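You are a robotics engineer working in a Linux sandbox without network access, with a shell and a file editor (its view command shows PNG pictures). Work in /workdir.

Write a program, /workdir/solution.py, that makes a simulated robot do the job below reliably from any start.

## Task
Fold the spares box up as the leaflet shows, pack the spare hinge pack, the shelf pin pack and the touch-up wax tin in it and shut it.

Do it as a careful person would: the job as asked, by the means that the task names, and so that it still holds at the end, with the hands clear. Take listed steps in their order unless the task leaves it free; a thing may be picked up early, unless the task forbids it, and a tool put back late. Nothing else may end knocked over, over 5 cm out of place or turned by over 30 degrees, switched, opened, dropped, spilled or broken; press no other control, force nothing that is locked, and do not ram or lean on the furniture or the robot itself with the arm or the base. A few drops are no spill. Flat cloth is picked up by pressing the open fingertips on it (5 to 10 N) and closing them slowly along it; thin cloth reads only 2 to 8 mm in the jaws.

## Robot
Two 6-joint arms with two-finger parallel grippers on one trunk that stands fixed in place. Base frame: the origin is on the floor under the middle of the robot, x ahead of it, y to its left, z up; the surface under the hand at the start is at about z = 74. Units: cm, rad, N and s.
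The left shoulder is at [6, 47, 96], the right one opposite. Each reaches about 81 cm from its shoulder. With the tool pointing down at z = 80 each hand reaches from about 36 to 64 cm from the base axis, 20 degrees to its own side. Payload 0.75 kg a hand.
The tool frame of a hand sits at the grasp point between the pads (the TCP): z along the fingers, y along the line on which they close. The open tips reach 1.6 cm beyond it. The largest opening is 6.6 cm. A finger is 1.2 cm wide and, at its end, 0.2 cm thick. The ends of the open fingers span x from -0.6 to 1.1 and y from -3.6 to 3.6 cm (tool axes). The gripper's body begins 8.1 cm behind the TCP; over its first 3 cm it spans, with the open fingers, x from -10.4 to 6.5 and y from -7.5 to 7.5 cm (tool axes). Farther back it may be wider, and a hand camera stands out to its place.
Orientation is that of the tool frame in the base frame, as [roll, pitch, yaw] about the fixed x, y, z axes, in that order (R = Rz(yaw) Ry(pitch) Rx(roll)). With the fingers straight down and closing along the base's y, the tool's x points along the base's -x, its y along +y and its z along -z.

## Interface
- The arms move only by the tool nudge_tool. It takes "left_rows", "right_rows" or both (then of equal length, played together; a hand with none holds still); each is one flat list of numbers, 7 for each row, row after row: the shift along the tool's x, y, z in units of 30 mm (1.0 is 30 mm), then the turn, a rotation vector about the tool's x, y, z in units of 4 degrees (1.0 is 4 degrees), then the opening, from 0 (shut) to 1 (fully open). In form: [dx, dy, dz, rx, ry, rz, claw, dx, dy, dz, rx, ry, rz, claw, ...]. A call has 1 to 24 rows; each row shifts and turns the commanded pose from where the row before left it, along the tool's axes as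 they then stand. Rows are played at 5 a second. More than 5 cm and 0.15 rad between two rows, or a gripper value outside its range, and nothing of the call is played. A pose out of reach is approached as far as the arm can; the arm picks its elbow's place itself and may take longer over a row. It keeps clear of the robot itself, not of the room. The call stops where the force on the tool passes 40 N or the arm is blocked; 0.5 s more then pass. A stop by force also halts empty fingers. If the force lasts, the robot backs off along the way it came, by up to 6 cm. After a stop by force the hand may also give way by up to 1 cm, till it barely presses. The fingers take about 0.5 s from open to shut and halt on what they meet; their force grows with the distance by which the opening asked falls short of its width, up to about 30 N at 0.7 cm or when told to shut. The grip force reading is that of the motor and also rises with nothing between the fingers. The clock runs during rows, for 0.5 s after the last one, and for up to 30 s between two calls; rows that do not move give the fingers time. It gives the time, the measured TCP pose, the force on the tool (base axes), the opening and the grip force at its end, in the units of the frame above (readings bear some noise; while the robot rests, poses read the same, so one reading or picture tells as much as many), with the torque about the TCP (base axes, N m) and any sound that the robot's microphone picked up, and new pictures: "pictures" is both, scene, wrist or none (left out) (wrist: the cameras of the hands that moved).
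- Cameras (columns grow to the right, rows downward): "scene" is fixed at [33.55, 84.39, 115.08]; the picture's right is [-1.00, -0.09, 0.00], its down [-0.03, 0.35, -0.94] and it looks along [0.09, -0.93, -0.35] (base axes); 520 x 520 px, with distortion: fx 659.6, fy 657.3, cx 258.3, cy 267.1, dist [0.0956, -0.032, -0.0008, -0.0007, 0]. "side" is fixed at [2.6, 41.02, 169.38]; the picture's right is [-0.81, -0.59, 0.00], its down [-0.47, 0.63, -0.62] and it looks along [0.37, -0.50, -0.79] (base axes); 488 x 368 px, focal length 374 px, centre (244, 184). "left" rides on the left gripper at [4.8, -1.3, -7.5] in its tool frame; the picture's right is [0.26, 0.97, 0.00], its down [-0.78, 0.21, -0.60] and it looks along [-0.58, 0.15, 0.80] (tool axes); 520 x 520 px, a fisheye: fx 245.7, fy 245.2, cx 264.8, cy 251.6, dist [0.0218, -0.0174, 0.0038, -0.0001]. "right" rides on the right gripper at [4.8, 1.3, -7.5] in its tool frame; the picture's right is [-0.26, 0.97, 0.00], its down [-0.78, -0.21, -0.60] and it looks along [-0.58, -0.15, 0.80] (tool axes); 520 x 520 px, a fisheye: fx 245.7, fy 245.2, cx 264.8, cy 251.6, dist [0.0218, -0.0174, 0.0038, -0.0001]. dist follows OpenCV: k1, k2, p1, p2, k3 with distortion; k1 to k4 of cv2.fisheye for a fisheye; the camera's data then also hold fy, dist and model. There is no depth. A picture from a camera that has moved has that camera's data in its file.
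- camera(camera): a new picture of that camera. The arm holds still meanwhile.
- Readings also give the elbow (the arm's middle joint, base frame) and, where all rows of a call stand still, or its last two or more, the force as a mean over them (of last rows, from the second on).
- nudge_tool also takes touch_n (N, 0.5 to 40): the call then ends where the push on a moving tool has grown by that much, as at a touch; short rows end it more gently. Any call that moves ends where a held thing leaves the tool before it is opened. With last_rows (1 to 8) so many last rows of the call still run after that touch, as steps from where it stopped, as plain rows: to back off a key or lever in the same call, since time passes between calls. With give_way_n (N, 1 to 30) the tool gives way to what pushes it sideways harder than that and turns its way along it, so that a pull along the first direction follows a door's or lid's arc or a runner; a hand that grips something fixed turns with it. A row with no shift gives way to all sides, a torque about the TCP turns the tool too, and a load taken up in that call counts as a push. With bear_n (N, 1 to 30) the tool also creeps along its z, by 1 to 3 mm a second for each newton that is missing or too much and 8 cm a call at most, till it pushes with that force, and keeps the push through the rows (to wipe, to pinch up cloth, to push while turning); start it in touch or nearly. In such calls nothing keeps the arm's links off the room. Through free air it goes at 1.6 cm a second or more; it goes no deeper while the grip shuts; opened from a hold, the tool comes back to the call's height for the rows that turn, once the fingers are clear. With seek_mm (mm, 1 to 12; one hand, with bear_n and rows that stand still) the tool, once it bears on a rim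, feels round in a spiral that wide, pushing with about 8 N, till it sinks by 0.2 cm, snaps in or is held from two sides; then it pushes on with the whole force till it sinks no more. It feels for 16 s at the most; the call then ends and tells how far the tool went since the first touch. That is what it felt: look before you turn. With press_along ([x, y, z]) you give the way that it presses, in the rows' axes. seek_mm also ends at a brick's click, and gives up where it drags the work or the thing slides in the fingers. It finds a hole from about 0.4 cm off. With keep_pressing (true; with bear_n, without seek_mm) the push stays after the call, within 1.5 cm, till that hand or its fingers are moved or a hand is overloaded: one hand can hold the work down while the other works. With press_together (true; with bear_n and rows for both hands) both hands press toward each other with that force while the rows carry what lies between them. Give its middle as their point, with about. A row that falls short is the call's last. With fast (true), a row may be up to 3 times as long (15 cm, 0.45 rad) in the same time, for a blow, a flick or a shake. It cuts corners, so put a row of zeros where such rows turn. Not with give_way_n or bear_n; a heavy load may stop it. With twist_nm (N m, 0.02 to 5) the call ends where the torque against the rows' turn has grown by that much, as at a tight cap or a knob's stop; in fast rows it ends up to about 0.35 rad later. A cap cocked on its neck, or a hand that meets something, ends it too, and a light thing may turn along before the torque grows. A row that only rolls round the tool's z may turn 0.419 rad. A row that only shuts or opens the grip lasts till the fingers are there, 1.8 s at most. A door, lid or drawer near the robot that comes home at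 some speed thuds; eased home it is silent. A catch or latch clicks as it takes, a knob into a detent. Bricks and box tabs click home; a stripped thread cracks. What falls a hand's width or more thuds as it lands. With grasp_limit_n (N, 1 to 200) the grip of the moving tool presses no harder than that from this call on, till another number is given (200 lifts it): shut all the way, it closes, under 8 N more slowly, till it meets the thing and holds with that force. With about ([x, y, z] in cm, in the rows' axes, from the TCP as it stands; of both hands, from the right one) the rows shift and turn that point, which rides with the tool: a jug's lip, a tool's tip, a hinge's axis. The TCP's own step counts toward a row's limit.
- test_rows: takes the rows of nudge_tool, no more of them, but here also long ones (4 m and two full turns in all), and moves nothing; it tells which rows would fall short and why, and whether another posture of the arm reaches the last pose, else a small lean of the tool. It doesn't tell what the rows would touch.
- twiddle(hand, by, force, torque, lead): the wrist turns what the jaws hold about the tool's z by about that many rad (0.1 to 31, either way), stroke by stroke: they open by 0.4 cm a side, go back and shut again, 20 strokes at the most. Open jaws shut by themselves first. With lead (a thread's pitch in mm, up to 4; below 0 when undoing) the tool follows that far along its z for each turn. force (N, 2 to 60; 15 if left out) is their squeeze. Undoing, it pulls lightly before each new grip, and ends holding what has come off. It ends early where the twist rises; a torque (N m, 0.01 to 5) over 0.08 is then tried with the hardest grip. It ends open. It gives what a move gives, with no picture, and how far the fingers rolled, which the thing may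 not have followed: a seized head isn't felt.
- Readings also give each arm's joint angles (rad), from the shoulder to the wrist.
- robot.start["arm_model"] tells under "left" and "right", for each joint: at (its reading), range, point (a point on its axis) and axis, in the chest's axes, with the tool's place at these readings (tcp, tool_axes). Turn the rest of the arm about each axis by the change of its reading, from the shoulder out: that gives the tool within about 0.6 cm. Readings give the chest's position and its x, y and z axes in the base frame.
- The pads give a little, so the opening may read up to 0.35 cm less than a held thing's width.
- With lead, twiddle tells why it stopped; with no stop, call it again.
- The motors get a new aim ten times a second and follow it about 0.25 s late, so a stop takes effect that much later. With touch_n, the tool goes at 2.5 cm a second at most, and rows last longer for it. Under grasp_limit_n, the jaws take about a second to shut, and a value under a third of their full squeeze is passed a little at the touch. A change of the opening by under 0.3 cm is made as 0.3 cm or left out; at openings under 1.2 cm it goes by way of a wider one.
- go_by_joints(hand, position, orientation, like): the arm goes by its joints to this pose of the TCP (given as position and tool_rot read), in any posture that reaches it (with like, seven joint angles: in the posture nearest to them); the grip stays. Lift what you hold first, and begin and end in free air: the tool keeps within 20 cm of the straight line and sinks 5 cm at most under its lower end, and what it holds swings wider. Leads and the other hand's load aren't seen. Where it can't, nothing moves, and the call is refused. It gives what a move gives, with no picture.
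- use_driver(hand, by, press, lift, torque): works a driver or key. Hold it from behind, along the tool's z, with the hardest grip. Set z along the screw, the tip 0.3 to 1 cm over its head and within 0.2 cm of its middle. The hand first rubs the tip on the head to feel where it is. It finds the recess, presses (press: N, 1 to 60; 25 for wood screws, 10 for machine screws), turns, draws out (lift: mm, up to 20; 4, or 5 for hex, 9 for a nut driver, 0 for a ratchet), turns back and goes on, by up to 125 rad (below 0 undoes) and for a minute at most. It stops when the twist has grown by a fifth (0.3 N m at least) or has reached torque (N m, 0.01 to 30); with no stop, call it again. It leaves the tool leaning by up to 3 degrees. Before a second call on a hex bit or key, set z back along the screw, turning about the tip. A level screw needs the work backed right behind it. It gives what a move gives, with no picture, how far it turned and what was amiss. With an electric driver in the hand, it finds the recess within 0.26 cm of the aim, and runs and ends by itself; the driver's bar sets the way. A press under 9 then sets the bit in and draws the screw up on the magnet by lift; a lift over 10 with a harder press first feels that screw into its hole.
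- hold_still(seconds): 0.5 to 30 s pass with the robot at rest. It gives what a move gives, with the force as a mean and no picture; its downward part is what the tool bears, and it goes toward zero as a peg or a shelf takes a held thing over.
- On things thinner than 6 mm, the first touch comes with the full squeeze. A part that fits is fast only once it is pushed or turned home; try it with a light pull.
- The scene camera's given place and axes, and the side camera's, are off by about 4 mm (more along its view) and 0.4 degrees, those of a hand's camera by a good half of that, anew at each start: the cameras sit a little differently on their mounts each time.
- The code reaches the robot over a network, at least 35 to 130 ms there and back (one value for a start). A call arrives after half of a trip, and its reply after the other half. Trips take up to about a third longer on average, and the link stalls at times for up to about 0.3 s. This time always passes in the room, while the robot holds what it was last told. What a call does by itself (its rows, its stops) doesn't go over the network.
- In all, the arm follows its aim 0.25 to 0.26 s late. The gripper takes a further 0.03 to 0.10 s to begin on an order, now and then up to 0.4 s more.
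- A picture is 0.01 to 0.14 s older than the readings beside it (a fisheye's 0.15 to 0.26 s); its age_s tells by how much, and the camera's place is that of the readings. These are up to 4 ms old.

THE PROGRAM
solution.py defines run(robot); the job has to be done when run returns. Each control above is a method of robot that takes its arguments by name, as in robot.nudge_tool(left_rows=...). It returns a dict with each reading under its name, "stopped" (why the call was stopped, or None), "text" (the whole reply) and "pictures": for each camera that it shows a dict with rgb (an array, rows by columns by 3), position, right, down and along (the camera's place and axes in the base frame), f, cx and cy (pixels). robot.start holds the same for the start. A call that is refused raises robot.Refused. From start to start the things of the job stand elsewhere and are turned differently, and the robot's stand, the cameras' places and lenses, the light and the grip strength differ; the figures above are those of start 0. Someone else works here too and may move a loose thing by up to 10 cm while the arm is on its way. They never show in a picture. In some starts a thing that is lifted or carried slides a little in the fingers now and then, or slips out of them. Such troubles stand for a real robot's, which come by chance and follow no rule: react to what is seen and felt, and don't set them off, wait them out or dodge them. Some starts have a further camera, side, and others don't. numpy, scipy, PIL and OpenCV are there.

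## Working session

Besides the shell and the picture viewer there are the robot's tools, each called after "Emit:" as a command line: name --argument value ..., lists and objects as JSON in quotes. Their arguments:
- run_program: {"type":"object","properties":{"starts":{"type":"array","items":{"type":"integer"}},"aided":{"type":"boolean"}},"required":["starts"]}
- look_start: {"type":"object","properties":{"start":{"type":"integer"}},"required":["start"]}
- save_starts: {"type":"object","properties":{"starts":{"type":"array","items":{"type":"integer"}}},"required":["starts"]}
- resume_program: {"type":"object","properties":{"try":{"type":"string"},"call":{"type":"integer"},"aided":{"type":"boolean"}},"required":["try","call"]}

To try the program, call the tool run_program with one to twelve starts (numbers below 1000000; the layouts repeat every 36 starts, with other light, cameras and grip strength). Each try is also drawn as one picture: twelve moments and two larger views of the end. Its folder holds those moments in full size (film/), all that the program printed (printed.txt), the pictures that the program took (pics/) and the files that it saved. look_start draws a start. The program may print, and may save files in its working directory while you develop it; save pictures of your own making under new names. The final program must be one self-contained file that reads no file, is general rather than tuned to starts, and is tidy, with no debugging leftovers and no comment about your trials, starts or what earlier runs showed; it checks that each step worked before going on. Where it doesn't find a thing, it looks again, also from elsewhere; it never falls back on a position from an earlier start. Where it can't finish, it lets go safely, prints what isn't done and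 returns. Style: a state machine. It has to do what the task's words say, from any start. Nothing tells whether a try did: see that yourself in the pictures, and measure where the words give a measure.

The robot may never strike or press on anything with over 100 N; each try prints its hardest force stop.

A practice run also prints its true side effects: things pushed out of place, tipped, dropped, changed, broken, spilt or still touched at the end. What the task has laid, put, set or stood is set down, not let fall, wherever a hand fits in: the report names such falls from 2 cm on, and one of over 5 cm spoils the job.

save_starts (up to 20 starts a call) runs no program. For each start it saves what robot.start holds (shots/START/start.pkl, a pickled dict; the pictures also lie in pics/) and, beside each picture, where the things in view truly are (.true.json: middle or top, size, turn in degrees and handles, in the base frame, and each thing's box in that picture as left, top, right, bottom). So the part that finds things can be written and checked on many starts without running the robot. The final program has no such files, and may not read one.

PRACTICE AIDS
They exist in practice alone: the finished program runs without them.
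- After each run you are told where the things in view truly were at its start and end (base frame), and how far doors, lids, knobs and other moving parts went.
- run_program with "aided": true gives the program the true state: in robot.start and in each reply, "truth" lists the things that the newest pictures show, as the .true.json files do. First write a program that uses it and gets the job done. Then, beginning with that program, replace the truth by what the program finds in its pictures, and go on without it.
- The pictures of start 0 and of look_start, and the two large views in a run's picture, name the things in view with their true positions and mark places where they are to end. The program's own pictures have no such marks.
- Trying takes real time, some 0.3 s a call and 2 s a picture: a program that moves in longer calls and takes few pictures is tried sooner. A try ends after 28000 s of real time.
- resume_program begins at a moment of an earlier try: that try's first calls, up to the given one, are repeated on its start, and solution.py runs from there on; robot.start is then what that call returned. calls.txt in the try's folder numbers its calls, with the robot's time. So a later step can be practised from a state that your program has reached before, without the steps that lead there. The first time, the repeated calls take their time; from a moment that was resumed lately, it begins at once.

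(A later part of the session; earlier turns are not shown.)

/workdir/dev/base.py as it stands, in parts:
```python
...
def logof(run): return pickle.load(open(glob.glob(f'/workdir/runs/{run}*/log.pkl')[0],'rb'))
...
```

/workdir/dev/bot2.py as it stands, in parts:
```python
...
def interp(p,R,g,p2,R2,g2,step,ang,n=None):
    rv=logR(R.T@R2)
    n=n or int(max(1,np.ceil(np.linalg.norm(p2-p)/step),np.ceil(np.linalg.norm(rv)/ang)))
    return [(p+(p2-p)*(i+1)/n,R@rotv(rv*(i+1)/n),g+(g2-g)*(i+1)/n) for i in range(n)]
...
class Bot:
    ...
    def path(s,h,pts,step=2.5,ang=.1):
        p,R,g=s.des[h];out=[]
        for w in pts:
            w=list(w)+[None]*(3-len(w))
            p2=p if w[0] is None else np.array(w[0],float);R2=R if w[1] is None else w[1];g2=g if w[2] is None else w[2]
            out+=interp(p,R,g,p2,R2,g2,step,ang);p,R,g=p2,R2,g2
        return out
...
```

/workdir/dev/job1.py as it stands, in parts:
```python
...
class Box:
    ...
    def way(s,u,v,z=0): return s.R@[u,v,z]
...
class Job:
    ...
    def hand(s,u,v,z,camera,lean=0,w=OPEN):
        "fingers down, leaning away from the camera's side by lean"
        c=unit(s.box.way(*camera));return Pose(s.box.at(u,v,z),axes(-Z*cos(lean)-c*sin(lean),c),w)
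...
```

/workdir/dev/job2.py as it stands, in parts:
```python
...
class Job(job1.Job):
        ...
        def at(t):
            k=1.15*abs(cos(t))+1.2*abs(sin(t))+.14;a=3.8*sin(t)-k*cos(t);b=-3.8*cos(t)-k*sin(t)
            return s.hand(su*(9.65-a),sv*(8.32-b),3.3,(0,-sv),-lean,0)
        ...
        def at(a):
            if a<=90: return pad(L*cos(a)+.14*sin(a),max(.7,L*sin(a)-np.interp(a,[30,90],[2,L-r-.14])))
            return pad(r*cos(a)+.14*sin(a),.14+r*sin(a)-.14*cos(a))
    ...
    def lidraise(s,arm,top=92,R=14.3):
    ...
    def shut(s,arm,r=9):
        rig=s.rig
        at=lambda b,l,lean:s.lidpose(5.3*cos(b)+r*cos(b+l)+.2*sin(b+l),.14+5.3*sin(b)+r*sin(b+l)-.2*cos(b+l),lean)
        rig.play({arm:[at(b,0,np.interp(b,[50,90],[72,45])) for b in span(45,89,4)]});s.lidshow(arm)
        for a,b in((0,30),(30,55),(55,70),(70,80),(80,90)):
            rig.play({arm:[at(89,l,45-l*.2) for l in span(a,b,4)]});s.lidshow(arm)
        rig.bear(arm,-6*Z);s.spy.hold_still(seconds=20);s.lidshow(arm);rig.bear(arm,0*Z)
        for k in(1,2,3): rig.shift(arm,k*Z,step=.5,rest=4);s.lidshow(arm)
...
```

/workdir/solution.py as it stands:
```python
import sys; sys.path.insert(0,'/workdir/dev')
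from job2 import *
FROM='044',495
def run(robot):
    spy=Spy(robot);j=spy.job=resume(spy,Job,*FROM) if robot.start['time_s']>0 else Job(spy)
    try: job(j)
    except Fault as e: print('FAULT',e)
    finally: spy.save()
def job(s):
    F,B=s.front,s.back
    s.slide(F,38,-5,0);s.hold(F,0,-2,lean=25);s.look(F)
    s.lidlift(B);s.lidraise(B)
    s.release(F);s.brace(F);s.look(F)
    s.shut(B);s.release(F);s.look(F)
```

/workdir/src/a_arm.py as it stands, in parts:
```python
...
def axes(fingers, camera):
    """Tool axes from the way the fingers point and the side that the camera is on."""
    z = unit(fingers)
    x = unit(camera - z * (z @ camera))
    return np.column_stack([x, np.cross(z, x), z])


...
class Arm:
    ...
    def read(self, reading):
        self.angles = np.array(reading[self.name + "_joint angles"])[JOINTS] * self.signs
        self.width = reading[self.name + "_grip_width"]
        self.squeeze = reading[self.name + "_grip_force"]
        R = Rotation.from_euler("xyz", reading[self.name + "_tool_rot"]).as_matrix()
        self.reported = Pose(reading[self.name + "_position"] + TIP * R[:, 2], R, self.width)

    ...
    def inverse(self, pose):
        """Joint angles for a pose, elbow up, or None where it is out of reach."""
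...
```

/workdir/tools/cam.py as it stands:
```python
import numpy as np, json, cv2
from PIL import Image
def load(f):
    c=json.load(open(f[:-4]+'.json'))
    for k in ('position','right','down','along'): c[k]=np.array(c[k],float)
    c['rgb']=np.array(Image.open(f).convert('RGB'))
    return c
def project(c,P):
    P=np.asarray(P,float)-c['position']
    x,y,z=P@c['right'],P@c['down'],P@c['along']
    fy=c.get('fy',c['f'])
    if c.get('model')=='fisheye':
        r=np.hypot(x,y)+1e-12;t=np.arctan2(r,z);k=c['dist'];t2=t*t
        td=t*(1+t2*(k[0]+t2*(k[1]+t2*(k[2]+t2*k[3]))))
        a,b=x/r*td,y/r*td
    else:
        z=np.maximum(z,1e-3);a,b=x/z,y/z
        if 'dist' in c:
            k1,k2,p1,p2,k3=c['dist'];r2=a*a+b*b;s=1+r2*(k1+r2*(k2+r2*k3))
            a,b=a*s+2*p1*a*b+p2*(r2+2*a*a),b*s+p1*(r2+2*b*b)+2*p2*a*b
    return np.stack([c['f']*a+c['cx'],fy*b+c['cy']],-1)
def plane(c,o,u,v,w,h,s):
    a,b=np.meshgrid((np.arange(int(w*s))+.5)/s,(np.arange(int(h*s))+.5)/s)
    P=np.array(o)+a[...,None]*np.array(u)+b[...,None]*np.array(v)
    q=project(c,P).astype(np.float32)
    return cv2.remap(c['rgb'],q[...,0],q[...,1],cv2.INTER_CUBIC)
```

```bash
cd /workdir; cat dev/base.py dev/job1.py dev/dry.py
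```

```text
"dev hooks: loads src/*.py into one namespace, adds truth, logging and resume"
import sys,glob,pickle,copy,os
sys.path[:0]=['/workdir/tools','/workdir/dev']
for _f in sorted(glob.glob('/workdir/src/[a-z]_*.py')): exec(compile(open(_f).read(),_f,'exec'))
np.set_printoptions(precision=2,suppress=True,linewidth=200)
SHORT={'left side':'ls','right side':'rs','left front ear':'lfe','right front ear':'rfe','left back ear':'lbe','right back ear':'rbe','front wall':'fw','wall top':'top','inner wall':'in','back wall':'bw','lid':'lid','lid flap':'flap','left lid wing':'lw','right lid wing':'rw'}
class Spy:
    "stands in for the robot: logs every call with the state after it"
    def __init__(s,robot):
        s.robot=robot;s.start=robot.start;s.Refused=robot.Refused;s.log=[];s.T={};s.job=None;s.note(robot.start);s.time=robot.start['time_s']
    def note(s,r):
        s.fresh=set()
        for t in r.get('truth') or []: n=t['name'].replace('spares box ','');s.T[n]=t;s.fresh.add(n)
    def snap(s):
        if s.log and s.job is not None and 'state' not in s.log[-1]:
            j=s.job;rb=j.rig.robot;j.rig.robot=None;hd=j.rig.heard;j.rig.heard=''
            s.log[-1]['state']=pickle.dumps(j.__dict__);j.rig.robot=rb;j.rig.heard=hd;s.log[-1]['T']=dict(s.T)
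    def __getattr__(s,name):
        f=getattr(s.robot,name)
        def call(**kw):
            s.snap();r=f(**kw);s.note(r);s.time=r.get('time_s',s.time)
            s.log.append(dict(kind=name,time=s.time,r={k:v for k,v in r.items() if k not in('pictures','truth')}));return r
        return call
    def save(s): s.snap();pickle.dump(s.log,open('log.pkl','wb'))
    def angles(s): return ' '.join(f"{v}={s.T[n]['now']:.0f}{'' if n in s.fresh else '?'}" for n,v in SHORT.items() if n in s.T and abs(s.T[n]['now'])>1.5)
    def say(s,*a):
        t=s.T['spares box'];print(f'#{len(s.log)}',*a,s.angles(),'|',t['centre'][0],t['centre'][1],int(t['yaw']),t['tilt'] or '')
def logof(run): return pickle.load(open(glob.glob(f'/workdir/runs/{run}*/log.pkl')[0],'rb'))
def resume(spy,cls,run,call):
    L=logof(run);i=call-1
    j=cls.__new__(cls);j.__dict__.update(pickle.loads(L[i]['state']));j.rig.robot=spy;spy.log=L[:i+1];T=spy.T;spy.T=dict(L[i]['T']);spy.T.update(T)
    if abs(L[i]['time']-spy.start['time_s'])>.35:print('RESUME MISMATCH',spy.start['time_s'],L[i]['time'])
    return j
from base import *
import vis0
CARD=.28
class Box:
    def __init__(s): s.origin=np.array([37,-4,74.]);s.yaw=0.;s.flip=1;s.angle={}
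    @property
    def R(s): return spin(Z,s.yaw)*[1,s.flip,1]
    def at(s,u,v,z=0): return s.origin+s.R@[u,v,z]
    def way(s,u,v,z=0): return s.R@[u,v,z]
class Crease:
    "a hinge line on the table, seen end-on"
    def __init__(s,box,uv,out,camera,length):
        s.origin=box.at(*uv);s.out=box.way(*out);s.camera=box.way(*camera);s.length=length
    def dir(s,a): return s.out*cos(a)+Z*sin(a)
    def at(s,x,z): return s.origin+s.out*x+Z*z
    def mid(s,p,roll,w): return Pose(p,axes(-s.dir(roll+90),s.camera),w)
    def inner(s,p,roll,w,ask=None): return s.mid(p+s.dir(roll)*w/2,roll,w if ask is None else ask)
    def outer(s,p,roll,w): return s.mid(p-s.dir(roll)*w/2,roll,w)
class Job:
    def __init__(s,robot):
        s.rig=Rig(robot);s.box=Box();s.front=s.rig.arms['right'];s.back=s.rig.arms['left']
    @property
    def spy(s): return s.rig.robot
    def truth(s):
        T=s.spy.T;b=s.box;c=np.array(T['spares box']['centre'][:2]);b.origin=np.r_[c,74];y=T['spares box']['yaw'];ys=[]
        for n,sg in(('front wall',-1),('back wall',1),('lid',1),('inner wall',-1),('lid flap',1)):
            if n in s.spy.fresh:
                d=sg*(np.array(T[n]['centre'][:2])-c)
                if d@[-sin(y),cos(y)]>6: ys.append((np.degrees(np.arctan2(-d[0],d[1])),d@d))
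        b.yaw=np.average([a for a,w in ys]+[y],weights=[w for a,w in ys]+[100])
        for n in SHORT:
            if n in T:b.angle[n]=T[n]['now']
    def look(s,arm,note=''):
        r=s.spy.camera(camera=arm.name);s.truth();s.spy.say(note);return r['pictures'][arm.name]
    def hand(s,u,v,z,camera,lean=0,w=OPEN):
        "fingers down, leaning away from the camera's side by lean"
        c=unit(s.box.way(*camera));return Pose(s.box.at(u,v,z),axes(-Z*cos(lean)-c*sin(lean),c),w)
    def joints(s,arm,pose):
        r=s.spy.go_by_joints(hand=arm.name,position=[float(x) for x in pose.p-TIP*pose.R[:,2]],orientation=[float(x) for x in Rotation.from_matrix(pose.R).as_euler('xyz')])
        s.rig.take(r);arm.command=pose;arm.aim=arm.pose._replace(w=pose.w)
    def park(s,arm):
        sg=np.sign(arm.shoulder[1]);s.rig.swing(arm,Pose(np.array([33,sg*26,92.]),axes(-Z,np.array([-.5,sg*.87,0])),OPEN))
    def calibrate(s):
        from bot2 import ori
        s.truth()
        for a in(s.front,s.back): s.joints(a,Pose(np.array([30,np.sign(a.shoulder[1])*40,98.]),axes(-Z,-X),OPEN))
        for a in(s.front,s.back):
            sg=np.sign(a.shoulder[1]);A=[];B=[];W=np.array([1,1,1,20,20,20])
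            for p,R in (([34,sg*14,84],ori(-sg*60,10,0)),([42,sg*6,82],ori(-sg*70,30,sg*50)),([30,sg*6,82],ori(-sg*60,10,-sg*40)),([36,-sg*2,81],ori(-sg*90,35,0))):
                s.rig.swing(a,Pose(np.array(p,float),R,OPEN),rest=4);cam=s.spy.camera(camera=a.name)['pictures'][a.name];x,n,m=vis0.fit(cam,s.box.at(0,0,.28),s.box.R)
                p=a.reported.p;e=np.r_[cam['position']+x[:3]+turn(x[3:])@(p-cam['position'])-p,x[3:]]
                t,_,P,H=a.forward(a.angles)
                if n>.6*m:A.append(np.r_[np.cross(H,t-P).T,H.T]*W[:,None]);B.append(e*W)
            A=np.vstack(A);B=np.hstack(B);a.offset=np.linalg.lstsq(A,B)[0];print(a.name,a.offset*1000,(B-A@a.offset).std(),len(B)//6)
            a.aim=a.pose._replace(w=OPEN);s.park(a)
    def pinch(s,arm,c,rest,top):
        rig=s.rig;edge=c.length*cos(rest)+CARD/2*sin(rest);w=min(OPEN,edge+1.3)
        rig.go(arm,c.outer(c.at(edge+.8,arm.aim.p[2]-74),-6,w),c.outer(c.at(edge+.8,1),-6,w),step=1.5,rest=0)
        rig.play({arm:glide(arm.aim,[c.outer(c.at(edge+.8,.05),-6,w)],.4)+glide(c.outer(c.at(edge+.8,.05),-6,w),[c.outer(c.at(edge-.2,0),-6,w)],.2)})
        pivot=c.at(edge-.2-w,.15);arm.load=-20*Z
        rig.play({arm:[c.inner(pivot,-3,w)]*4+[c.inner(pivot,a,w-.3*min(k,2),w-.35*k) for k,a in((1,-2.2),(1,-2.2),(2,-1.4),(2,-1.4),(3,-.6),(3,.5),(4,2))]},rest=0,grasp_limit_n=11)
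        w=arm.width;pivot=arm.aim.p-c.dir(2)*w/2;print('pinch',w,arm.squeeze,end=' ')
        rig.play({arm:[c.inner(pivot,a,w,0) for a in span(2,top,4)]},rest=0);print(arm.width,arm.squeeze,s.spy.angles())
        rig.play({arm:[c.inner(pivot,a,w,0) for a in span(top,max(top-33,8),6)]},rest=0)
        arm.load=0*Z;rig.play({arm:[arm.aim]*2+[arm.aim._replace(w=min(OPEN,w+.7))]*2+[arm.aim._replace(p=arm.aim.p+Z*k*.5,w=OPEN) for k in(1,2,3)]},rest=0)
        rig.go(arm,c.mid(c.at(1.5,8),0,OPEN),step=1.5,rest=3)
    def overfold(s,arm,c,rest,top):
        rig=s.rig;edge=c.length*cos(rest)+CARD/2*sin(rest);w=min(OPEN,edge+1.6)
        rig.go(arm,c.inner(c.at(-.8,7),0,w),c.inner(c.at(-.8,1),0,w),step=1.5,rest=0)
        rig.go(arm,c.inner(c.at(-.8,.2),0,w),step=.4,rest=0);arm.load=-12*Z
        rig.play({arm:[arm.aim]*3+[c.inner(c.at(-.2-.6*x/w,.2),0,x) for x in span(w,0,.35)]},rest=2,grasp_limit_n=30);print('shut',arm.width,arm.squeeze,s.spy.angles())
        hinge=arm.aim.p
        rig.play({arm:[c.mid(hinge,a,0) for a in span(0,top-90,4)]},rest=2);print('over',arm.width,arm.squeeze,s.spy.angles())
        rig.play({arm:[c.mid(hinge,a,0) for a in span(top-90,0,6)]},rest=0)
        arm.load=0*Z;rig.play({arm:[arm.aim]*2+[arm.aim._replace(p=hinge+Z*.4,w=x) for x in(.5,1.5,2.5,2.5)]},rest=0)
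        rig.go(arm,c.mid(c.at(0,8),0,4),step=1.5,rest=3)
    def flange(s,arm,name,args,top=127):
        c=Crease(s.box,*args);s.rig.swing(arm,c.mid(c.at(1.5,8),0,OPEN),rest=3)
        for k in range(8):
            s.look(arm);c=Crease(s.box,*args);a=s.box.angle[name]
            if a>48:break
            s.pinch(arm,c,a,35 if a<3 else 55)
        s.overfold(arm,c,a,top);s.look(arm)
    def drag(s,arm,x,y,yaw=0,v=-2):
        rig=s.rig;cam=(0,-1 if arm is s.front else 1)
        rig.swing(arm,s.hand(0,v,8,cam),rest=2);s.look(arm)
        rig.go(arm,s.hand(0,v,1,cam),rest=0);rig.go(arm,s.hand(0,v,.2,cam),step=.4,rest=0);rig.bear(arm,-15*Z)
        s.box.origin=np.array([x,y,74.]);s.box.yaw=yaw
        rig.go(arm,s.hand(0,v,.2,cam),step=.6,angle=2);rig.bear(arm,0*Z);rig.go(arm,s.hand(0,v,8,cam),step=1,rest=2);s.look(arm,'dragged')
"dry run of solution.job from a logged moment with a robot that tracks perfectly: python3 dev/dry.py RUN call"
import sys;sys.path[:0]=['/workdir','/workdir/dev']
import solution,base,pickle,glob,numpy as np
class Fake:
    Refused=RuntimeError
    def __init__(s,e): s.start=dict(e['r']);s.r=dict(e['r']);s.n=0;s.rows=0
    def reply(s):
        r=dict(s.r,stopped=None,text='',pictures={'left':None,'right':None,'scene':None});return r
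    def nudge_tool(s,**k):
        s.n+=1
        for h in('left','right'):
            if h+'_rows' in k:
                R=np.reshape(k[h+'_rows'],(-1,7));s.rows+=len(R)
                if (np.linalg.norm(R[:,:3],axis=1)*3>5).any() or (np.linalg.norm(R[:,3:6],axis=1)*4>8.59).any(): print('ROW TOO LONG',h,s.n,np.linalg.norm(R[:,3:6],axis=1).max()*4)
        return s.reply()
    def __getattr__(s,n): return lambda **k:s.reply()
L=base.logof(solution.FROM[0]);e=[e for e in L[:solution.FROM[1]] if e['kind']!='camera'][-1]
base.Arm.pose=property(lambda a:a.aim);base.Spy.save=lambda s:None;base.Spy.snap=lambda s:None
solution.Job.truth=lambda s:None
f=Fake(e);solution.run(f);print('\ncalls',f.n,'rows',f.rows)
```

```bash
cd /workdir; cat dev/job2.py; cat dev/vis0.py; cat tools/lg.py tools/mont.py
```

```text
from job1 import *
import job1
SIDES={'right side':((9.65,-4),(1,0),(0,-1),5.33),'left side':((-9.65,-4),(-1,0),(0,-1),5.33),'lid flap':((0,30.27),(0,1),(-1,0),4.43),'right lid wing':((9.2,23.5),(1,0),(0,1),4.5),'left lid wing':((-9.2,23.5),(-1,0),(0,1),4.5),'inner wall':((0,-14.65),(0,-1),(-1,0),4.95)}
class Job(job1.Job):
    def st(s,arm,name):
        print(f"[{arm.width:.2f} {arm.squeeze:.0f}N {s.spy.T[name]['now']:.0f}]",end='')
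    def touch(s,arm,v):
        cam=(0,-1 if arm is s.front else 1)
        s.rig.swing(arm,s.hand(0,v,6,cam,w=0),rest=3);s.rig.go(arm,s.hand(0,v,1.2,cam,w=0),rest=0);s.rig.go(arm,s.hand(0,v,-.6,cam,w=0),step=.3,rest=2)
        dz=arm.pose.p[2]-74.28;arm.hand+=dz;print(arm.name,'dz',round(dz,2));s.rig.go(arm,s.hand(0,v,6,cam,w=OPEN))
    def straddle(s,arm,c,edge,gap,w,roll,press):
        rig=s.rig
        rig.go(arm,c.outer(c.at(edge+gap,arm.aim.p[2]-74),roll,w),c.outer(c.at(edge+gap,1.5),roll,w),step=1.2,rest=0)
        rig.go(arm,c.outer(c.at(edge+gap,.6),roll,w),step=.3);rig.settle(arm,c.out)
        pivot=c.at(edge+gap-w,.2);rig.go(arm,c.inner(pivot,roll,w),step=.2,rest=0);arm.load=-press*Z;arm.trim=0*Z
        return pivot
    def leave(s,arm,c,w):
        arm.load=0*Z;s.rig.play({arm:[arm.aim]*2+[arm.aim._replace(w=w)]*2+[arm.aim._replace(p=arm.aim.p+Z*k*.5,w=OPEN) for k in(1,2,3)]},rest=0)
        s.rig.go(arm,c.mid(c.at(.5,8),0,OPEN),step=1.5,rest=3)
    def lift(s,arm,c,name,rest):
        rig=s.rig;edge=c.length*cos(rest)+.14*sin(rest);w=OPEN;gap=min(.6,(w-edge)*.32);r0=-3 if rest<3 else -2.2
        pivot=s.straddle(arm,c,edge,gap,w,r0,22)
        rig.play({arm:[c.inner(pivot,r0,w)]*4+[c.inner(pivot,a,w-gap*min(k,2)/2,w-.4*k) for k,a in((1,-2.4),(1,-2.2),(2,-1.8),(2,-1.4),(3,-1),(3,-.4),(4,.5),(4,2))]},rest=0,grasp_limit_n=10)
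        w=arm.width;pivot=arm.aim.p-c.dir(2)*w/2;top=32 if rest<3 else 52
        rig.play({arm:[c.inner(pivot,a,w,0) for a in span(2,top,4)]},rest=0);s.st(arm,name)
        rig.play({arm:[c.inner(pivot,a,w,arm.width-.6) for a in span(top,max(top-33,8),6)]},rest=0)
        s.leave(arm,c,min(OPEN,w+.7))
    def crease(s,arm,c,name,rest,target,dwell=0):
        rig=s.rig;L=c.length;edge=L*cos(rest)+CARD/2*sin(rest);w=min(OPEN,edge+.6+L-1.1);h=L*sin(rest)
        pivot=s.straddle(arm,c,edge,.6,w,-1.5,20);d=w-edge-.6
        def width(a,r): return d*cos(r)+L*cos(a-r)+CARD/2*sin(a-r) if a-r<90 else (d*sin(a)+CARD/2)/sin(a-r)
        top=45 if d<L-2 else 38
        plan=[(r+np.degrees(np.arcsin(min(.87,(h+d*sin(r))/L))),r) for r in span(0,top,4)]
        if rest>55: plan=[(rest+(top+60-rest)*r/top,r) for a,r in plan]
        plan+=[(a,top) for a in span(plan[-1][0],target,5)]
        path=[c.inner(pivot,-1.5,w)]*3+[c.inner(pivot,0,x) for x in span(w,w-.6,.3)]+[c.inner(pivot,r,width(a,r),max(0,width(a,r)-.5-.4*a/160)) for a,r in plan]
        rig.play({arm:path},rest=2,grasp_limit_n=30);print(f'd={d:.1f} plan {width(*plan[-1]):.1f}',end='');s.st(arm,name)
        if dwell: s.spy.hold_still(seconds=dwell);print('dwell',end='');s.st(arm,name)
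        w1=width(*plan[-1]);w2=min(OPEN,d+2.5)
        rig.play({arm:[c.inner(pivot,top*min(1,2-2*t),w1+min(1,1.5*t)*(w2-w1)) for t in span(0,1,.08)]},rest=0)
        s.leave(arm,c,w2)
    def flange(s,arm,name,want=85,target=160,dwell=0,tries=9):
        args=SIDES[name];c=Crease(s.box,*args);s.rig.swing(arm,c.mid(c.at(1.5,8),0,OPEN),rest=3);print(name,end=' ')
        for k in range(tries):
            s.spy.camera(camera=arm.name);s.truth();c=Crease(s.box,*args);a=s.box.angle[name];print(f' {a:.0f}',end='')
            if a>want or k==tries-1:break
            if a<28: s.lift(arm,c,name,a)
            else: s.crease(arm,c,name,a,target if a>55 else 135,dwell)
        s.spy.say()
    def hold(s,arm,u,v,lean=25,press=18):
        cam=(0,1 if arm is s.front else -1);at=lambda z:s.hand(u,v,z+.6*sin(lean),cam,-lean,0)
        s.rig.swing(arm,at(9),rest=1);s.rig.go(arm,at(1.2),step=1.5,rest=0);s.rig.go(arm,at(.28),step=.3,rest=0);s.rig.bear(arm,-press*Z)
    def clamp(s,arm,su,v,lean=25,press=16,roll=0):
        sv=1 if arm is s.front else -1;R=axes(-Z*cos(lean)+s.box.way(0,sv)*sin(lean),s.box.way(0,sv))
        at=lambda z,w:Pose(s.box.at(su*9.65,v,z+.6*sin(lean)),R,w)
        s.rig.swing(arm,at(8,4),rest=1);s.rig.go(arm,at(1.2,4),step=1.5,rest=0);s.rig.go(arm,at(.8,4),at(.8,0),rest=1,grasp_limit_n=200);s.rig.go(arm,at(.28,0),step=.3,rest=0);s.rig.bear(arm,-press*Z)
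    def unclamp(s,arm):
        s.rig.bear(arm,0*Z);s.rig.grip(arm,3);s.rig.shift(arm,9*Z,step=1.5,rest=0)
    def ear2(s,arm,su,sv,top,lean=12,dwell=0):
        rig=s.rig;name=f"{'left' if su<0 else 'right'} {'front' if sv<0 else 'back'} ear";rest=s.box.angle[name]
        def at(t):
            k=1.15*abs(cos(t))+1.2*abs(sin(t))+.14;a=3.8*sin(t)-k*cos(t);b=-3.8*cos(t)-k*sin(t)
            return s.hand(su*(9.65-a),sv*(8.32-b),3.3,(0,-sv),-lean,0)
        t0=rest-20;p=at(t0);rig.swing(arm,p._replace(p=np.r_[p.p[:2],82]),rest=0);rig.go(arm,p,step=1.2,rest=0)
        for t in(max(100,t0+10),top):
            arm.load=3*s.box.way(-su*cos(t-15),-sv*sin(t-15));rig.play({arm:[at(t) for t in span(t0,t,6)]},rest=1);s.st(arm,name);t0=t
        if dwell: s.spy.hold_still(seconds=dwell)
        arm.load=0*Z;rig.play({arm:[at(t) for t in span(top,65,8)]},rest=0);rig.shift(arm,(82-arm.aim.p[2])*Z,rest=3);s.look(arm,'ear')
    def wall(s,arm,passes='123',dx=0,dz=0):
        rig=s.rig;c=Crease(s.box,(0,-8.65),(0,-1),(-1,0),0);c.origin=c.at(dx,dz)
        def show(): print(' '.join(f"{s.spy.T[n]['now']:.0f}" for n in('front wall','wall top','inner wall')),f'{arm.width:.1f} {arm.squeeze:.0f}N',np.round(s.box.R.T@(arm.pose.p-arm.aim.p),1)[1:],end=' | ')
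        d=lambda a:np.array([cos(a),sin(a)]);arc=lambda r,a:np.array([0,.14])+r*d(a)
        def tip(fw,top,inn,r): return arc(5.33,fw)+.67*d(fw+top)+r*d(fw+top+inn)+.14*d(fw+top+inn-90)
        def key(xz,roll,out=None,w=0,less=0):
            if out is not None:w=min(OPEN,(out-xz[0])/cos(roll))
            return c.inner(c.at(*xz),roll,w,max(0,w-less))
        def run(*legs):
            for load,keys in legs:
                arm.load=-load*Z;rig.go(arm,*keys,step=.7,angle=4,rest=0,grasp_limit_n=200);show()
            print()
        if '1' in passes:
            A=s.box.angle;ex=6+4.95*cos(A['inner wall']+A['wall top'])
            p=key((ex+1.3,.5),-32);rig.swing(arm,p._replace(p=p.p+6*Z),rest=0);rig.go(arm,p,step=1.2,rest=0)
            run((0,[key((ex-.6,.5),-32)]+[key(arc(np.interp(a,[0,105],[9.7,8.1]),a),-32) for a in(15,30,45,60,75,90,105)]),(0,[key(arc(8.8,80),-32),key(arc(8,45),-32)]))
        mid=lambda r,a,roll,w:c.mid(c.at(*arc(r,a)),roll,w)
        if '2' in passes:
            run((0,[key((8.5,7),-25),key((8.5,10.5),-20),c.mid(c.at(6.2,10),-20,5),mid(4.6,42,-20,4),mid(4.6,42,-20,2),mid(4.6,45,-20,0),mid(4.6,45,-19,0)]),(0,[mid(4.8,35,0,0),mid(5,25,20,0)]),(3,[mid(5.1,17,35,0),mid(5.1,15,48,0)]))
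            s.spy.hold_still(seconds=8)
            run((0,[mid(5.3,26,15,0),mid(5.5,28,15,5)]))
        out=lambda xz,roll,w,less=0:c.outer(c.at(*xz),roll,w)._replace(w=w-less)
        if '3' in passes:
            run((0,[out((7.2,2.2),0,6.6),out((6,1.8),-25,6.6)]+[out(arc(4.7,a)+.14*d(a-90),np.interp(a,[30,85],[-25,-40]),6.6) for a in(25,45,60,75,88)]),
                (0,[out((.2,4.8),-40,4.2),out((.14,4.8),-20,3.8)]),(2,[out((.14,4.6),0,3.4,.1)]),(2,[out((.2,2.5),0,3.3)]),(0,[out((.2,.75),0,3.3)]),(0,[out((.14,.75),0,2.4,.3)]),(0,[out((.14,.75),0,1,1)]))
            rig.grip(arm,0,rest=3);show()
            print([l for l in rig.heard.split('\n') if 'click' in l])
            rig.go(arm,c.mid(c.at(-.33,.8),0,3),rest=2);show();rig.go(arm,arm.aim._replace(p=arm.aim.p+7*Z),step=1,rest=3);s.look(arm,'wall')
    def release(s,arm):
        s.rig.bear(arm,0*Z);s.rig.shift(arm,9*Z,step=1.5,rest=0)
    def push(s,arm,name,top,lean=12,dwell=0):
        rig=s.rig;uv,out,cam,L=SIDES[name];c=Crease(s.box,uv,out,(0,1 if arm is s.front else -1),L);rest=s.box.angle[name];w=6.5;r=3.9
        R=axes(-Z*cos(lean)+c.camera*sin(lean),c.camera)
        def pad(x,z): return Pose(c.at(x-w/2,z),R,w)
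        def at(a):
            if a<=90: return pad(L*cos(a)+.14*sin(a),max(.7,L*sin(a)-np.interp(a,[30,90],[2,L-r-.14])))
            return pad(r*cos(a)+.14*sin(a),.14+r*sin(a)-.14*cos(a))
        p=at(rest);p=p._replace(p=p.p+c.out*.9)
        rig.swing(arm,p._replace(p=np.r_[p.p[:2],82]));rig.go(arm,p,step=1.2,rest=0)
        rig.play({arm:glide(p,[at(rest)],.4)+[at(a) for a in span(rest,top-12,5)]},rest=0)
        arm.load=6*c.dir(top+90);rig.play({arm:[at(a) for a in span(top-12,top,3)]},rest=2);rig.settle(arm,c.dir(top+90),.1);s.st(arm,name)
        if dwell: s.spy.hold_still(seconds=dwell)
        s.st(arm,name)
        arm.load=arm.trim=0*Z;rig.play({arm:[at(a) for a in span(top,75,7)]},rest=0);rig.shift(arm,(82-arm.aim.p[2])*Z,rest=3);s.look(arm,'pushed')
    def ear(s,arm,su,sv,top,lean=8):
        rig=s.rig;name=f"{'left' if su<0 else 'right'} {'front' if sv<0 else 'back'} ear";rest=s.box.angle[name]
        def pose(a,b,w,z=2.8): return s.hand(su*(9.65-a+w/2),sv*(8.32-b),z,(0,-sv),-lean,w)
        def at(t):
            k=.65*abs(cos(t))+1.5*abs(sin(t))+.14;a=3.6*sin(t)-k*cos(t)-.65;b=-3.6*cos(t)-k*sin(t)
            return pose(a,b,max(1.3,a+.9))
        t0=rest-20;p=at(t0);rig.swing(arm,p._replace(p=np.r_[p.p[:2],82]));rig.go(arm,p,step=1.2,rest=0)
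        rig.play({arm:[at(t) for t in span(t0,110,6)]},rest=0);s.st(arm,name)
        w=6*sin(top)+.28;rig.go(arm,pose(3.3,5.3,4.2),step=.6,rest=0);s.st(arm,name)
        rig.play({arm:[pose(w-.14,5.3,w)]},rest=3);s.st(arm,name)
        rig.go(arm,pose(3.3,5.3,4.2),at(110),at(90),at(70),step=1,rest=0);rig.shift(arm,(82-arm.aim.p[2])*Z,rest=3);s.look(arm,'ear')
    def drag(s,x,y,yaw=0):
        rig=s.rig;hands=((s.front,-4,(0,-1)),(s.back,20,(0,1)))
        at=lambda z:{a:s.hand(0,v,z,cam,12,0) for a,v,cam in hands}
        rig.play({a:a.sweep(p) for a,p in at(8).items()},rest=3);s.look(s.front)
        rig.play({a:glide(a.aim,[p]) for a,p in at(1.2).items()},rest=0)
        for a,v,c in hands:a.load=-8*Z
        rig.play({a:glide(a.aim,[p],.3) for a,p in at(.3).items()},rest=1)
        o,y0=s.box.origin,s.box.yaw;goal=np.array([x,y,74.]);paths={a:[] for a,v,c in hands}
        for t in span(0,1,1/max(np.linalg.norm(goal-o)/.8,abs(yaw-y0)/2)):
            s.box.origin=o+t*(goal-o);s.box.yaw=y0+t*(yaw-y0)
            for a,p in at(.3).items():paths[a].append(p)
        for a in paths: way=paths[a][-1].p-a.aim.p;a.load=-8*Z+4*way/max(1,np.linalg.norm(way))
        rig.play(paths,rest=2)
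        for a in paths:a.load=0*Z
        rig.play({a:[a.aim]*3+glide(a.aim,[p],1) for a,p in at(8).items()},rest=3);s.look(s.front,'dragged')
    def joints(s,arm,pose):
        job1.Job.joints(s,arm,pose);arm.meant=arm.angles+arm.offset
    def sounds(s):
        h=[l for l in s.rig.heard.split('\n') if l and not l.startswith(('left','right','chest','time'))];s.rig.heard='';return h
    def tamp(s,arm,press=22):
        rig=s.rig;at=lambda z:s.hand(0,-8.2,z,(0,-1));rig.swing(arm,at(9),rest=2);rig.go(arm,at(6.2),step=1);rig.settle(arm,s.box.way(0,1));rig.go(arm,at(5.6),step=.3)
        for f in(8,15,press):
            rig.bear(arm,-f*Z);rig.grip(arm,OPEN);print(f,s.spy.angles(),arm.pose.p[2],s.sounds())
        rig.bear(arm,0*Z);arm.trim=0*Z;rig.go(arm,at(10),step=1,rest=3);s.look(arm)
    def slide(s,arm,x,y,yaw):
        rig=s.rig;at=lambda z,w:s.hand(0,-8.33,z,(-1,0),0,w)
        rig.swing(arm,at(9,3.5),rest=2);s.look(arm);rig.go(arm,at(3,3.5),step=1.2,rest=0);rig.grip(arm,0,rest=2,grasp_limit_n=200)
        o,y0=s.box.origin,s.box.yaw;goal=np.array([x,y,74.]);path=[]
        for t in span(0,1,1/max(np.linalg.norm(goal-o)/1.2,abs(yaw-y0)/3)):
            s.box.origin=o+t*(goal-o);s.box.yaw=y0+t*(yaw-y0);path.append(at(3,0))
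        rig.play({arm:path},rest=2);rig.go(arm,at(3,3.5));rig.go(arm,at(9,3.5),rest=3);s.look(arm,'slid')
    def push2(s,arm,name,top,cam,lean=12,dwell=0):
        rig=s.rig;uv,out,_,L=SIDES[name];c=Crease(s.box,uv,out,cam,L);rest=s.box.angle[name];w=6.5;r=L-1.2
        R=axes(-Z*cos(lean)+c.camera*sin(lean),c.camera)
        def pad(x,z): return Pose(c.at(x-w/2,z),R,w)
        def at(a):
            if a<=90: return pad(L*cos(a)+.14*sin(a),max(.7,L*sin(a)-np.interp(a,[30,90],[2,L-r-.14])))
            return pad(r*cos(a)+.14*sin(a),.14+r*sin(a)-.14*cos(a))
        p=at(rest);p=p._replace(p=p.p+c.out*.9)
        rig.swing(arm,p._replace(p=np.r_[p.p[:2],82]));rig.go(arm,p,step=1.2,rest=0)
        rig.play({arm:glide(p,[at(rest)],.4)+[at(a) for a in span(rest,top-12,5)]},rest=0)
        arm.load=3*c.dir(top+90);rig.play({arm:[at(a) for a in span(top-12,top,3)]},rest=2);rig.settle(arm,c.dir(top+90),.1);s.st(arm,name)
        if dwell: s.spy.hold_still(seconds=dwell)
        arm.load=arm.trim=0*Z;rig.play({arm:[at(a) for a in span(top,75,7)]},rest=0);rig.shift(arm,(82-arm.aim.p[2])*Z,rest=3);s.look(arm,'pushed')
    def lidshow(s,arm):
        print(' '.join(f"{s.spy.T[n]['now']:.0f}" for n in('back wall','lid','lid flap','left lid wing','right lid wing')),np.round(s.box.R.T@(arm.pose.p-arm.aim.p),1)[1:],*s.sounds(),end=' | ')
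    def lidlift(s,arm,top=50):
        rig=s.rig;c=Crease(s.box,(0,8.65),(0,1),(-1,0),0)
        at=lambda a,w,up=0:c.mid(c.origin+21.35*c.dir(a)+(2.2+up)*c.dir(a+90),5+a*.6,w)
        rig.swing(arm,at(0,4,6),rest=1);rig.go(arm,at(0,4),step=1.2,rest=0);rig.grip(arm,0,rest=2,grasp_limit_n=200)
        rig.play({arm:[at(a,0) for a in span(0,top,3)]});s.lidshow(arm);s.spy.hold_still(seconds=6)
        rig.play({arm:[at(a,0) for a in span(top,20,4)]});rig.go(arm,at(20,5),at(20,5,6),rest=3);s.lidshow(arm);s.look(arm,'lifted')
    def lidpose(s,x,z,lean):
        return s.hand(0,8.65+x,z,(0,1),-lean,0)
    def lidraise(s,arm,top=92,R=14.3):
        rig=s.rig;a0=s.box.angle['back wall']+s.box.angle['lid']*.75;zc=21.6*sin(a0);xc=21.6*cos(a0)
        lean=60;z=max(zc-2.5,2.3)
        rig.swing(arm,s.lidpose(xc+4,z+9,lean));rig.go(arm,s.lidpose(xc+4,z,lean),s.lidpose(xc-1.5,z,lean),step=1.2);s.lidshow(arm)
        a1=np.degrees(np.arctan2(z,xc-1.5));r1=np.hypot(z,xc-1.5)
        at=lambda a:s.lidpose(*(np.interp(a,[a1,60],[r1,R])*np.array([cos(a),sin(a)])+.2*np.array([sin(a),-cos(a)])+[0,.14]),np.interp(a,[a1,25,50,90],[60,72,72,45]))
        for a,b in((a1,35),(35,60),(60,top)): rig.play({arm:[at(t) for t in span(a,b,4)]});s.lidshow(arm)
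        s.spy.hold_still(seconds=10)
        rig.play({arm:[at(t) for t in span(top,45,5)]});rig.shift(arm,s.box.way(0,4,-2),rest=3);s.lidshow(arm);s.look(arm,'raised')
    def shut(s,arm,r=9):
        rig=s.rig
        at=lambda b,l,lean:s.lidpose(5.3*cos(b)+r*cos(b+l)+.2*sin(b+l),.14+5.3*sin(b)+r*sin(b+l)-.2*cos(b+l),lean)
        rig.play({arm:[at(b,0,np.interp(b,[50,90],[72,45])) for b in span(45,89,4)]});s.lidshow(arm)
        for a,b in((0,30),(30,55),(55,70),(70,80),(80,90)):
            rig.play({arm:[at(89,l,45-l*.2) for l in span(a,b,4)]});s.lidshow(arm)
        rig.bear(arm,-6*Z);s.spy.hold_still(seconds=20);s.lidshow(arm);rig.bear(arm,0*Z)
        for k in(1,2,3): rig.shift(arm,k*Z,step=.5,rest=4);s.lidshow(arm)
    def brace(s,arm,press=12,lean=42):
        at=lambda z:s.hand(0,-8.75,z,(0,1),-lean,0)
        s.rig.swing(arm,at(10),rest=1);s.rig.go(arm,at(6.8),step=1.2,rest=0);s.rig.go(arm,at(5.9),step=.3,rest=0);s.rig.bear(arm,-press*Z)
import numpy as np, cv2
from kin import *
import sys; sys.path.insert(0,'/workdir/tools')
from cam import project,load
from scipy.ndimage import map_coordinates
HALF=[(0,-19.6),(3.55,-19.6),(3.75,-19.9),(6.9,-19.9),(7.1,-19.6),(9.2,-19.6),(9.25,-14.0),(9.65,-14.0),(9.65,-8.4),(9.95,-8.4),(9.95,-14.3),(13.85,-14.3),(14.8,-12.3),(14.8,-8.32),(14.98,-8.32),
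(14.98,8.32),(14.8,8.32),(14.8,12.3),(13.85,14.3),(9.95,14.3),(9.95,8.4),(9.65,8.4),(9.65,14),(9.2,14.0),(9.2,14.6),(10,14.75),(11,15.4),(12,16.5),(13,18.2),(13.7,19.7),(13.7,27.75),(9.2,29.7),(9.2,30.3),(8.65,30.3),(7.5,34.7),(0,34.7)]
SLOT=[(3.5,-8.23),(3.5,-7.78),(7.15,-7.78),(7.15,-8.23),(3.5,-8.23)]
def samples(step=.5):
    P=[];N=[]
    for poly in(HALF,SLOT):
        for a,b in zip(poly[:-1],poly[1:]):
            a=np.array(a,float);b=np.array(b,float);L=np.linalg.norm(b-a)
            if L<.39:continue
            n=max(1,int(L/step));d=(b-a)/L
            for i in range(n):
                p=a+(b-a)*(i+.5)/n
                for s in(1,-1): P.append([p[0]*s,p[1],0]);N.append([d[1]*s,-d[0],0])
    return np.array(P),np.array(N)
def moved(c,x):
    R=rotv(x[3:6]);d=dict(c);d['position']=c['position']+x[:3]
    for k in('right','down','along'):d[k]=R@c[k]
    return d
def fit(c,o,Rb,x=None,ranges=(30,30,20,20,12,8,5,3,3)):
    P,N=samples();P=P@Rb.T+o;N=N@Rb.T
    rgb=c['rgb'].astype(np.float32);I=cv2.GaussianBlur(np.log(rgb[...,2]+8),(0,0),.8)
    mx=cv2.GaussianBlur(rgb.max(2),(0,0),1)
    dark=cv2.dilate(cv2.morphologyEx((mx<55).astype(np.uint8),cv2.MORPH_OPEN,np.ones((7,7))),np.ones((7,7)))
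    x=np.zeros(6) if x is None else x.copy()
    for rg in ranges:
        d=moved(c,x);q=project(d,P);T=np.cross(N,Rb[:,2]);t=project(d,P+.05*T)-q;n=np.c_[t[:,1],-t[:,0]];n/=np.linalg.norm(n,axis=1)[:,None]
        n*=np.sign(((project(d,P+.05*N)-q)*n).sum(1))[:,None]
        s=np.arange(-rg-1,rg+1.01,.5);Q=q[:,None]+s[None,:,None]*n[:,None]
        v=map_coordinates(I,[Q[...,1],Q[...,0]],order=1,mode='nearest');v=np.exp(v);g=(v[:,:-4]-v[:,4:])/v[:,:-4]
        bad=map_coordinates(dark,[Q[...,1],Q[...,0]],order=0,cval=1)[:,2:-2]>0
        g=(v[:,:-4]-v[:,4:])/np.maximum(v[:,:-4].max(1)[:,None],60);g[bad]=0;ss=s[2:-2]
        k=(g*np.exp(-(ss/rg)**2*.7)).argmax(1);i=np.arange(len(k));k=np.clip(k,1,len(ss)-2)
        a,b,e=g[i,k-1],g[i,k],g[i,k+1];off=ss[k]+.5*np.clip(.5*(a-e)/np.minimum(a-2*b+e,-1e-6),-1,1)
        ok=(b>.12)&~bad[:,len(ss)//2]
        Jm=np.stack([((project(moved(c,x+np.eye(6)[j]*1e-4),P)-q)*n).sum(1)/1e-4 for j in range(6)],1)
        W0=np.diag(1/np.array([1,1,1,.06,.06,.06])**2);dx=np.zeros(6)
        for it in range(8):
            r=off-Jm@dx;sg=max(.6,rg/(3+it));w=ok/(1+(r/sg)**2)**2/sg**2*.2
            dx=np.linalg.solve(Jm.T@(w[:,None]*Jm)+W0,Jm.T@(w*off)-W0@x)
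        x+=dx
    return x,int((ok&(abs(r)<1)).sum()),int((~bad[:,len(ss)//2]).sum())
import sys;sys.path[:0]=['/workdir/dev']
from job2 import *
def lg(run,h,i0=0,i1=999):
    L=pickle.load(open(glob.glob(f'/workdir/runs/{run}*/log.pkl')[0],'rb'))
    for i,e in enumerate(L):
        if not i0<=i+1<=i1 or e['kind']=='camera':continue
        s=pickle.loads(e['state']);a=s['rig'].arms[h];r=e['r'];t=e['T']['spares box'];o=np.r_[t['centre'][:2],74];Rb=spin(Z,t['yaw'])
        p=a.pose
        print(i+1,r['time_s'],'aim',Rb.T@(a.aim.p-o),'err',Rb.T@(p.p-a.aim.p),np.round(np.degrees(np.linalg.norm(turn_of(p.R@a.aim.R.T))),1),p.w,a.squeeze,r[h+'_force'],' '.join(f"{v}={e['T'][n]['now']:.0f}" for n,v in SHORT.items() if n in e['T'] and abs(e['T'][n]['now'])>1.5),r['stopped'] or '',*[v[:80] for k,v in r.items() if 'reach' in k or 'sound' in k or 'hear' in k])
if __name__=='__main__': lg(sys.argv[1],sys.argv[2],int(sys.argv[3]),int(sys.argv[4]))
import sys
from PIL import Image, ImageDraw
def mont(files,out,cols=3,size=None,labels=None):
    ims=[Image.open(f).convert('RGB') if isinstance(f,str) else f for f in files]
    if size: ims=[i.resize((size,int(size*i.height/i.width)),Image.LANCZOS) for i in ims]
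    w=max(i.width for i in ims);h=max(i.height for i in ims)
    rows=(len(ims)+cols-1)//cols
    M=Image.new('RGB',(w*cols,h*rows))
    for k,i in enumerate(ims):
        i=i.copy()
        l=labels[k] if labels else (files[k] if isinstance(files[k],str) else '')
        ImageDraw.Draw(i).text((2,2),l[-45:],fill=(255,255,0))
        M.paste(i,((k%cols)*w,(k//cols)*h))
    M.save(out)
if __name__=='__main__':
    mont(sys.argv[4:],sys.argv[1],int(sys.argv[2]),int(sys.argv[3]) or None)
```

```bash
cd /workdir; ls runs/044_start35 runs/044_start35/film | head -40; ls v | tail -40; cat runs/044_start35/printed.txt | tail -12; ls runs/044_start35/pics | tail -4
```

```text
runs/044_start35:
calls.txt
film
film.png
log.pkl
pics
printed.txt
solution.py

runs/044_start35/film:
00_750s.png
01_790s.png
02_790s.png
03_833s.png
04_879s.png
05_925s.png
06_925s.png
07_976s.png
08_1029s.png
09_1110s.png
10_1110s.png
11_1122s.png
D.pkl
a.png
b.png
fit.pkl
flat.npy
m.png
#378  ls=90 rs=90 lfe=90? rfe=90? lbe=-25 rbe=-22 fw=90 top=79 in=100 flap=25 lw=14 rw=16? | 40.7 -6.0 -4 
#384 slid ls=90 rs=90 lfe=90? rfe=90? lbe=-25 rbe=-22 fw=90 top=79 in=100 flap=25 lw=14 rw=16? | 35.4 -2.1 0 
[0.00 20N 89][0.00 20N 142]#400 ear ls=90 rs=90 lfe=90? rfe=90? lbe=-26 rbe=86 fw=90 top=79 in=100 flap=25? lw=14 rw=16 | 35.4 -1.9 -1 
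[0.00 20N 97][0.00 20N 147]#420 ear ls=90 rs=90 lfe=90? rfe=90? lbe=88 rbe=86 fw=90 top=80 in=100 flap=25? lw=14 rw=17 | 35.4 -1.6 -1 
#427  ls=90 rs=90 lfe=90? rfe=90? lbe=88 rbe=86 fw=90 top=80 in=100 flap=25 lw=14 rw=17? | 35.4 -1.6 -1 
#433 slid ls=90 rs=90 lfe=90? rfe=90? lbe=88 rbe=86 fw=90 top=80 in=99 flap=25 lw=14 rw=17? | 39.9 -10.4 0 
right lid wing  17[3.81 8N 74] 35#445 ls=90 rs=90? lfe=90? rfe=90 lbe=88? rbe=86 fw=90 top=80 in=99 flap=25 lw=14 rw=35 | 39.5 -10.6 2 
left lid wing  14[3.78 8N 70] 33#457 ls=90 rs=90? lfe=90? rfe=90? lbe=88 rbe=86 fw=90 top=80 in=99 flap=25 lw=33 rw=35 | 39.7 -10.8 1 
[6.56 1N 140]#473 pushed ls=90 rs=90 lfe=90? rfe=90? lbe=88 rbe=86 fw=90? top=80 in=99 flap=25 lw=33 rw=90 | 39.9 -10.6 3 
[6.59 2N 144]#482 pushed ls=90 rs=90 lfe=90? rfe=90? lbe=88 rbe=86 fw=90? top=80 in=99 flap=25 lw=89 rw=90 | 39.9 -10.7 2 
[6.53 0N 167]#491 pushed ls=90 rs=90 lfe=90? rfe=90? lbe=88 rbe=86 fw=90? top=80 in=99 flap=104 lw=89 rw=90 | 39.9 -10.7 2 
#495  ls=90 rs=90 lfe=90? rfe=90? lbe=88 rbe=86 fw=90? top=80 in=99 flap=104 lw=89 rw=90 | 39.9 -10.7 2 
562_left.json
562_left.png
566_right.json
566_right.png
```

View /workdir/runs/044_start35/film/11_1122s.png

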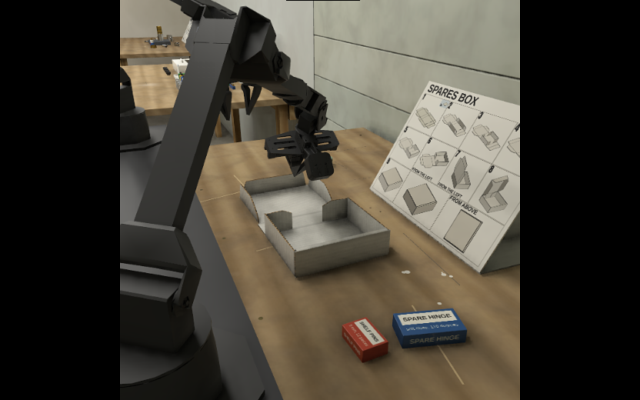

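```bash
cd /workdir; cat > /tmp/t.py <<'E'
import sys;sys.path[:0]=['/workdir/dev']
from job2 import *
L=logof('044');j=Job.__new__(Job);j.__dict__.update(pickle.loads(L[494]['state']))
B=j.back;print(B.limits.T,B.signs)
j.box.origin=np.array([38,-5,74.]);j.box.yaw=0
lim=B.limits.copy();B.limits=B.limits*3
for x,z,lean in((24,8,45),(24,8,60),(19,7,60),(14,7,72),(9,11,72),(0,14,45),(-9,6,25),(16,14,45)):
    for cam in((0,1),(0,-1),(-1,0),(1,0)):
        f=-Z*cos(lean)-Y*sin(lean);c=j.box.way(*cam)
        q=B.inverse(Pose(j.box.at(0,8.65+x,z),axes(f,c),0));print(x,z,lean,cam,None if q is None else np.degrees(q).round(),end=' | ')
    print()
E
python3 /tmp/t.py
```

```text
[[-3.05 -1.82  0.03 -3.05 -1.83 -3.05]
 [ 3.05  1.22  3.11  3.05  2.2   3.05]] [-1.  1.  1. -1.  1. -1.]
24 8 45 (0, 1) [ -7.  20. 127. -66.  50. 135.] | 24 8 45 (0, -1) [ -7.  20. 127. -66.  50. -45.] | 24 8 45 (-1, 0) [ -7.  20. 127. -66.  50.  45.] | 24 8 45 (1, 0) [  -7.   20.  127.  -66.   50. -135.] | 
24 8 60 (0, 1) [ -1.  28. 127. -77.  63. 151.] | 24 8 60 (0, -1) [ -1.  28. 127. -77.  63. -29.] | 24 8 60 (-1, 0) [ -1.  28. 127. -77.  63.  61.] | 24 8 60 (1, 0) [  -1.   28.  127.  -77.   63. -119.] | 
19 7 60 (0, 1) [-10.  30. 126. -86.  59. 152.] | 19 7 60 (0, -1) [-10.  30. 126. -86.  59. -28.] | 19 7 60 (-1, 0) [-10.  30. 126. -86.  59.  62.] | 19 7 60 (1, 0) [ -10.   30.  126.  -86.   59. -118.] | 
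14 7 72 (0, 1) [-16.  38. 122. -99.  68. 160.] | 14 7 72 (0, -1) [-16.  38. 122. -99.  68. -20.] | 14 7 72 (-1, 0) [-16.  38. 122. -99.  68.  70.] | 14 7 72 (1, 0) [ -16.   38.  122.  -99.   68. -110.] | 
9 11 72 (0, 1) [ -24.   32.  120. -103.   63.  152.] | 9 11 72 (0, -1) [ -24.   32.  120. -103.   63.  -28.] | 9 11 72 (-1, 0) [ -24.   32.  120. -103.   63.   62.] | 9 11 72 (1, 0) [ -24.   32.  120. -103.   63. -118.] | 
0 14 45 (0, 1) [-41.  25. 100. -60.  38.  93.] | 0 14 45 (0, -1) [-41.  25. 100. -60.  38. -87.] | 0 14 45 (-1, 0) [-41.  25. 100. -60.  38.   3.] | 0 14 45 (1, 0) [ -41.   25.  100.  -60.   38. -177.] | 
-9 6 25 (0, 1) [-54.  48.  65. -20.  47.  48.] | -9 6 25 (0, -1) [ -54.   48.   65.  -20.   47. -132.] | -9 6 25 (-1, 0) [-54.  48.  65. -20.  47. -42.] | -9 6 25 (1, 0) [-54.  48.  65. -20.  47. 138.] | 
16 14 45 (0, 1) [-21.  13. 121. -63.  48. 114.] | 16 14 45 (0, -1) [-21.  13. 121. -63.  48. -66.] | 16 14 45 (-1, 0) [-21.  13. 121. -63.  48.  24.] | 16 14 45 (1, 0) [ -21.   13.  121.  -63.   48. -156.] | 
```

```bash
cd /workdir; python3 - <<'E'
import re
s=open('dev/job2.py').read()
s=s.replace("        return s.hand(0,8.65+x,z,(0,1),-lean,0)","        return Pose(s.box.at(0,8.65+x,z),axes(-Z*cos(lean)-s.box.way(0,1)*sin(lean),s.box.way(-1,0)),0)")
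s=s.replace("def lidraise(s,arm,top=92,R=14.3)","def lidraise(s,arm,top=92,R=16.3)").replace("def shut(s,arm,r=9)","def shut(s,arm,r=11)")
s=s.replace("[60,72,72,45]","[60,68,68,50]").replace("np.interp(b,[50,90],[72,45])","np.interp(b,[50,90],[68,50])").replace("at(89,l,45-l*.2)","at(89,l,50-l*.22)")
open('dev/job2.py','w').write(s)
E
python3 dev/dry.py | tail -3 | cut -c1-300
```

```text
-0 0 104 89 90 [0. 0.] | -0 0 104 89 90 [0. 0.] | -0 0 104 89 90 [0. 0.] | -0 0 104 89 90 [0. 0.] | -0 0 104 89 90 [0. 0.] | -0 0 104 89 90 [0. 0.] | -0 0 104 89 90 [0. 0.] | -0 0 104 89 90 [0. 0.] | -0 0 104 89 90 [0. 0.] | -0 0 104 89 90 [0. 0.] | #547  ls=90? rs=90? lfe=90? rfe=90? lbe=88? rbe=86

calls 42 rows 304
```

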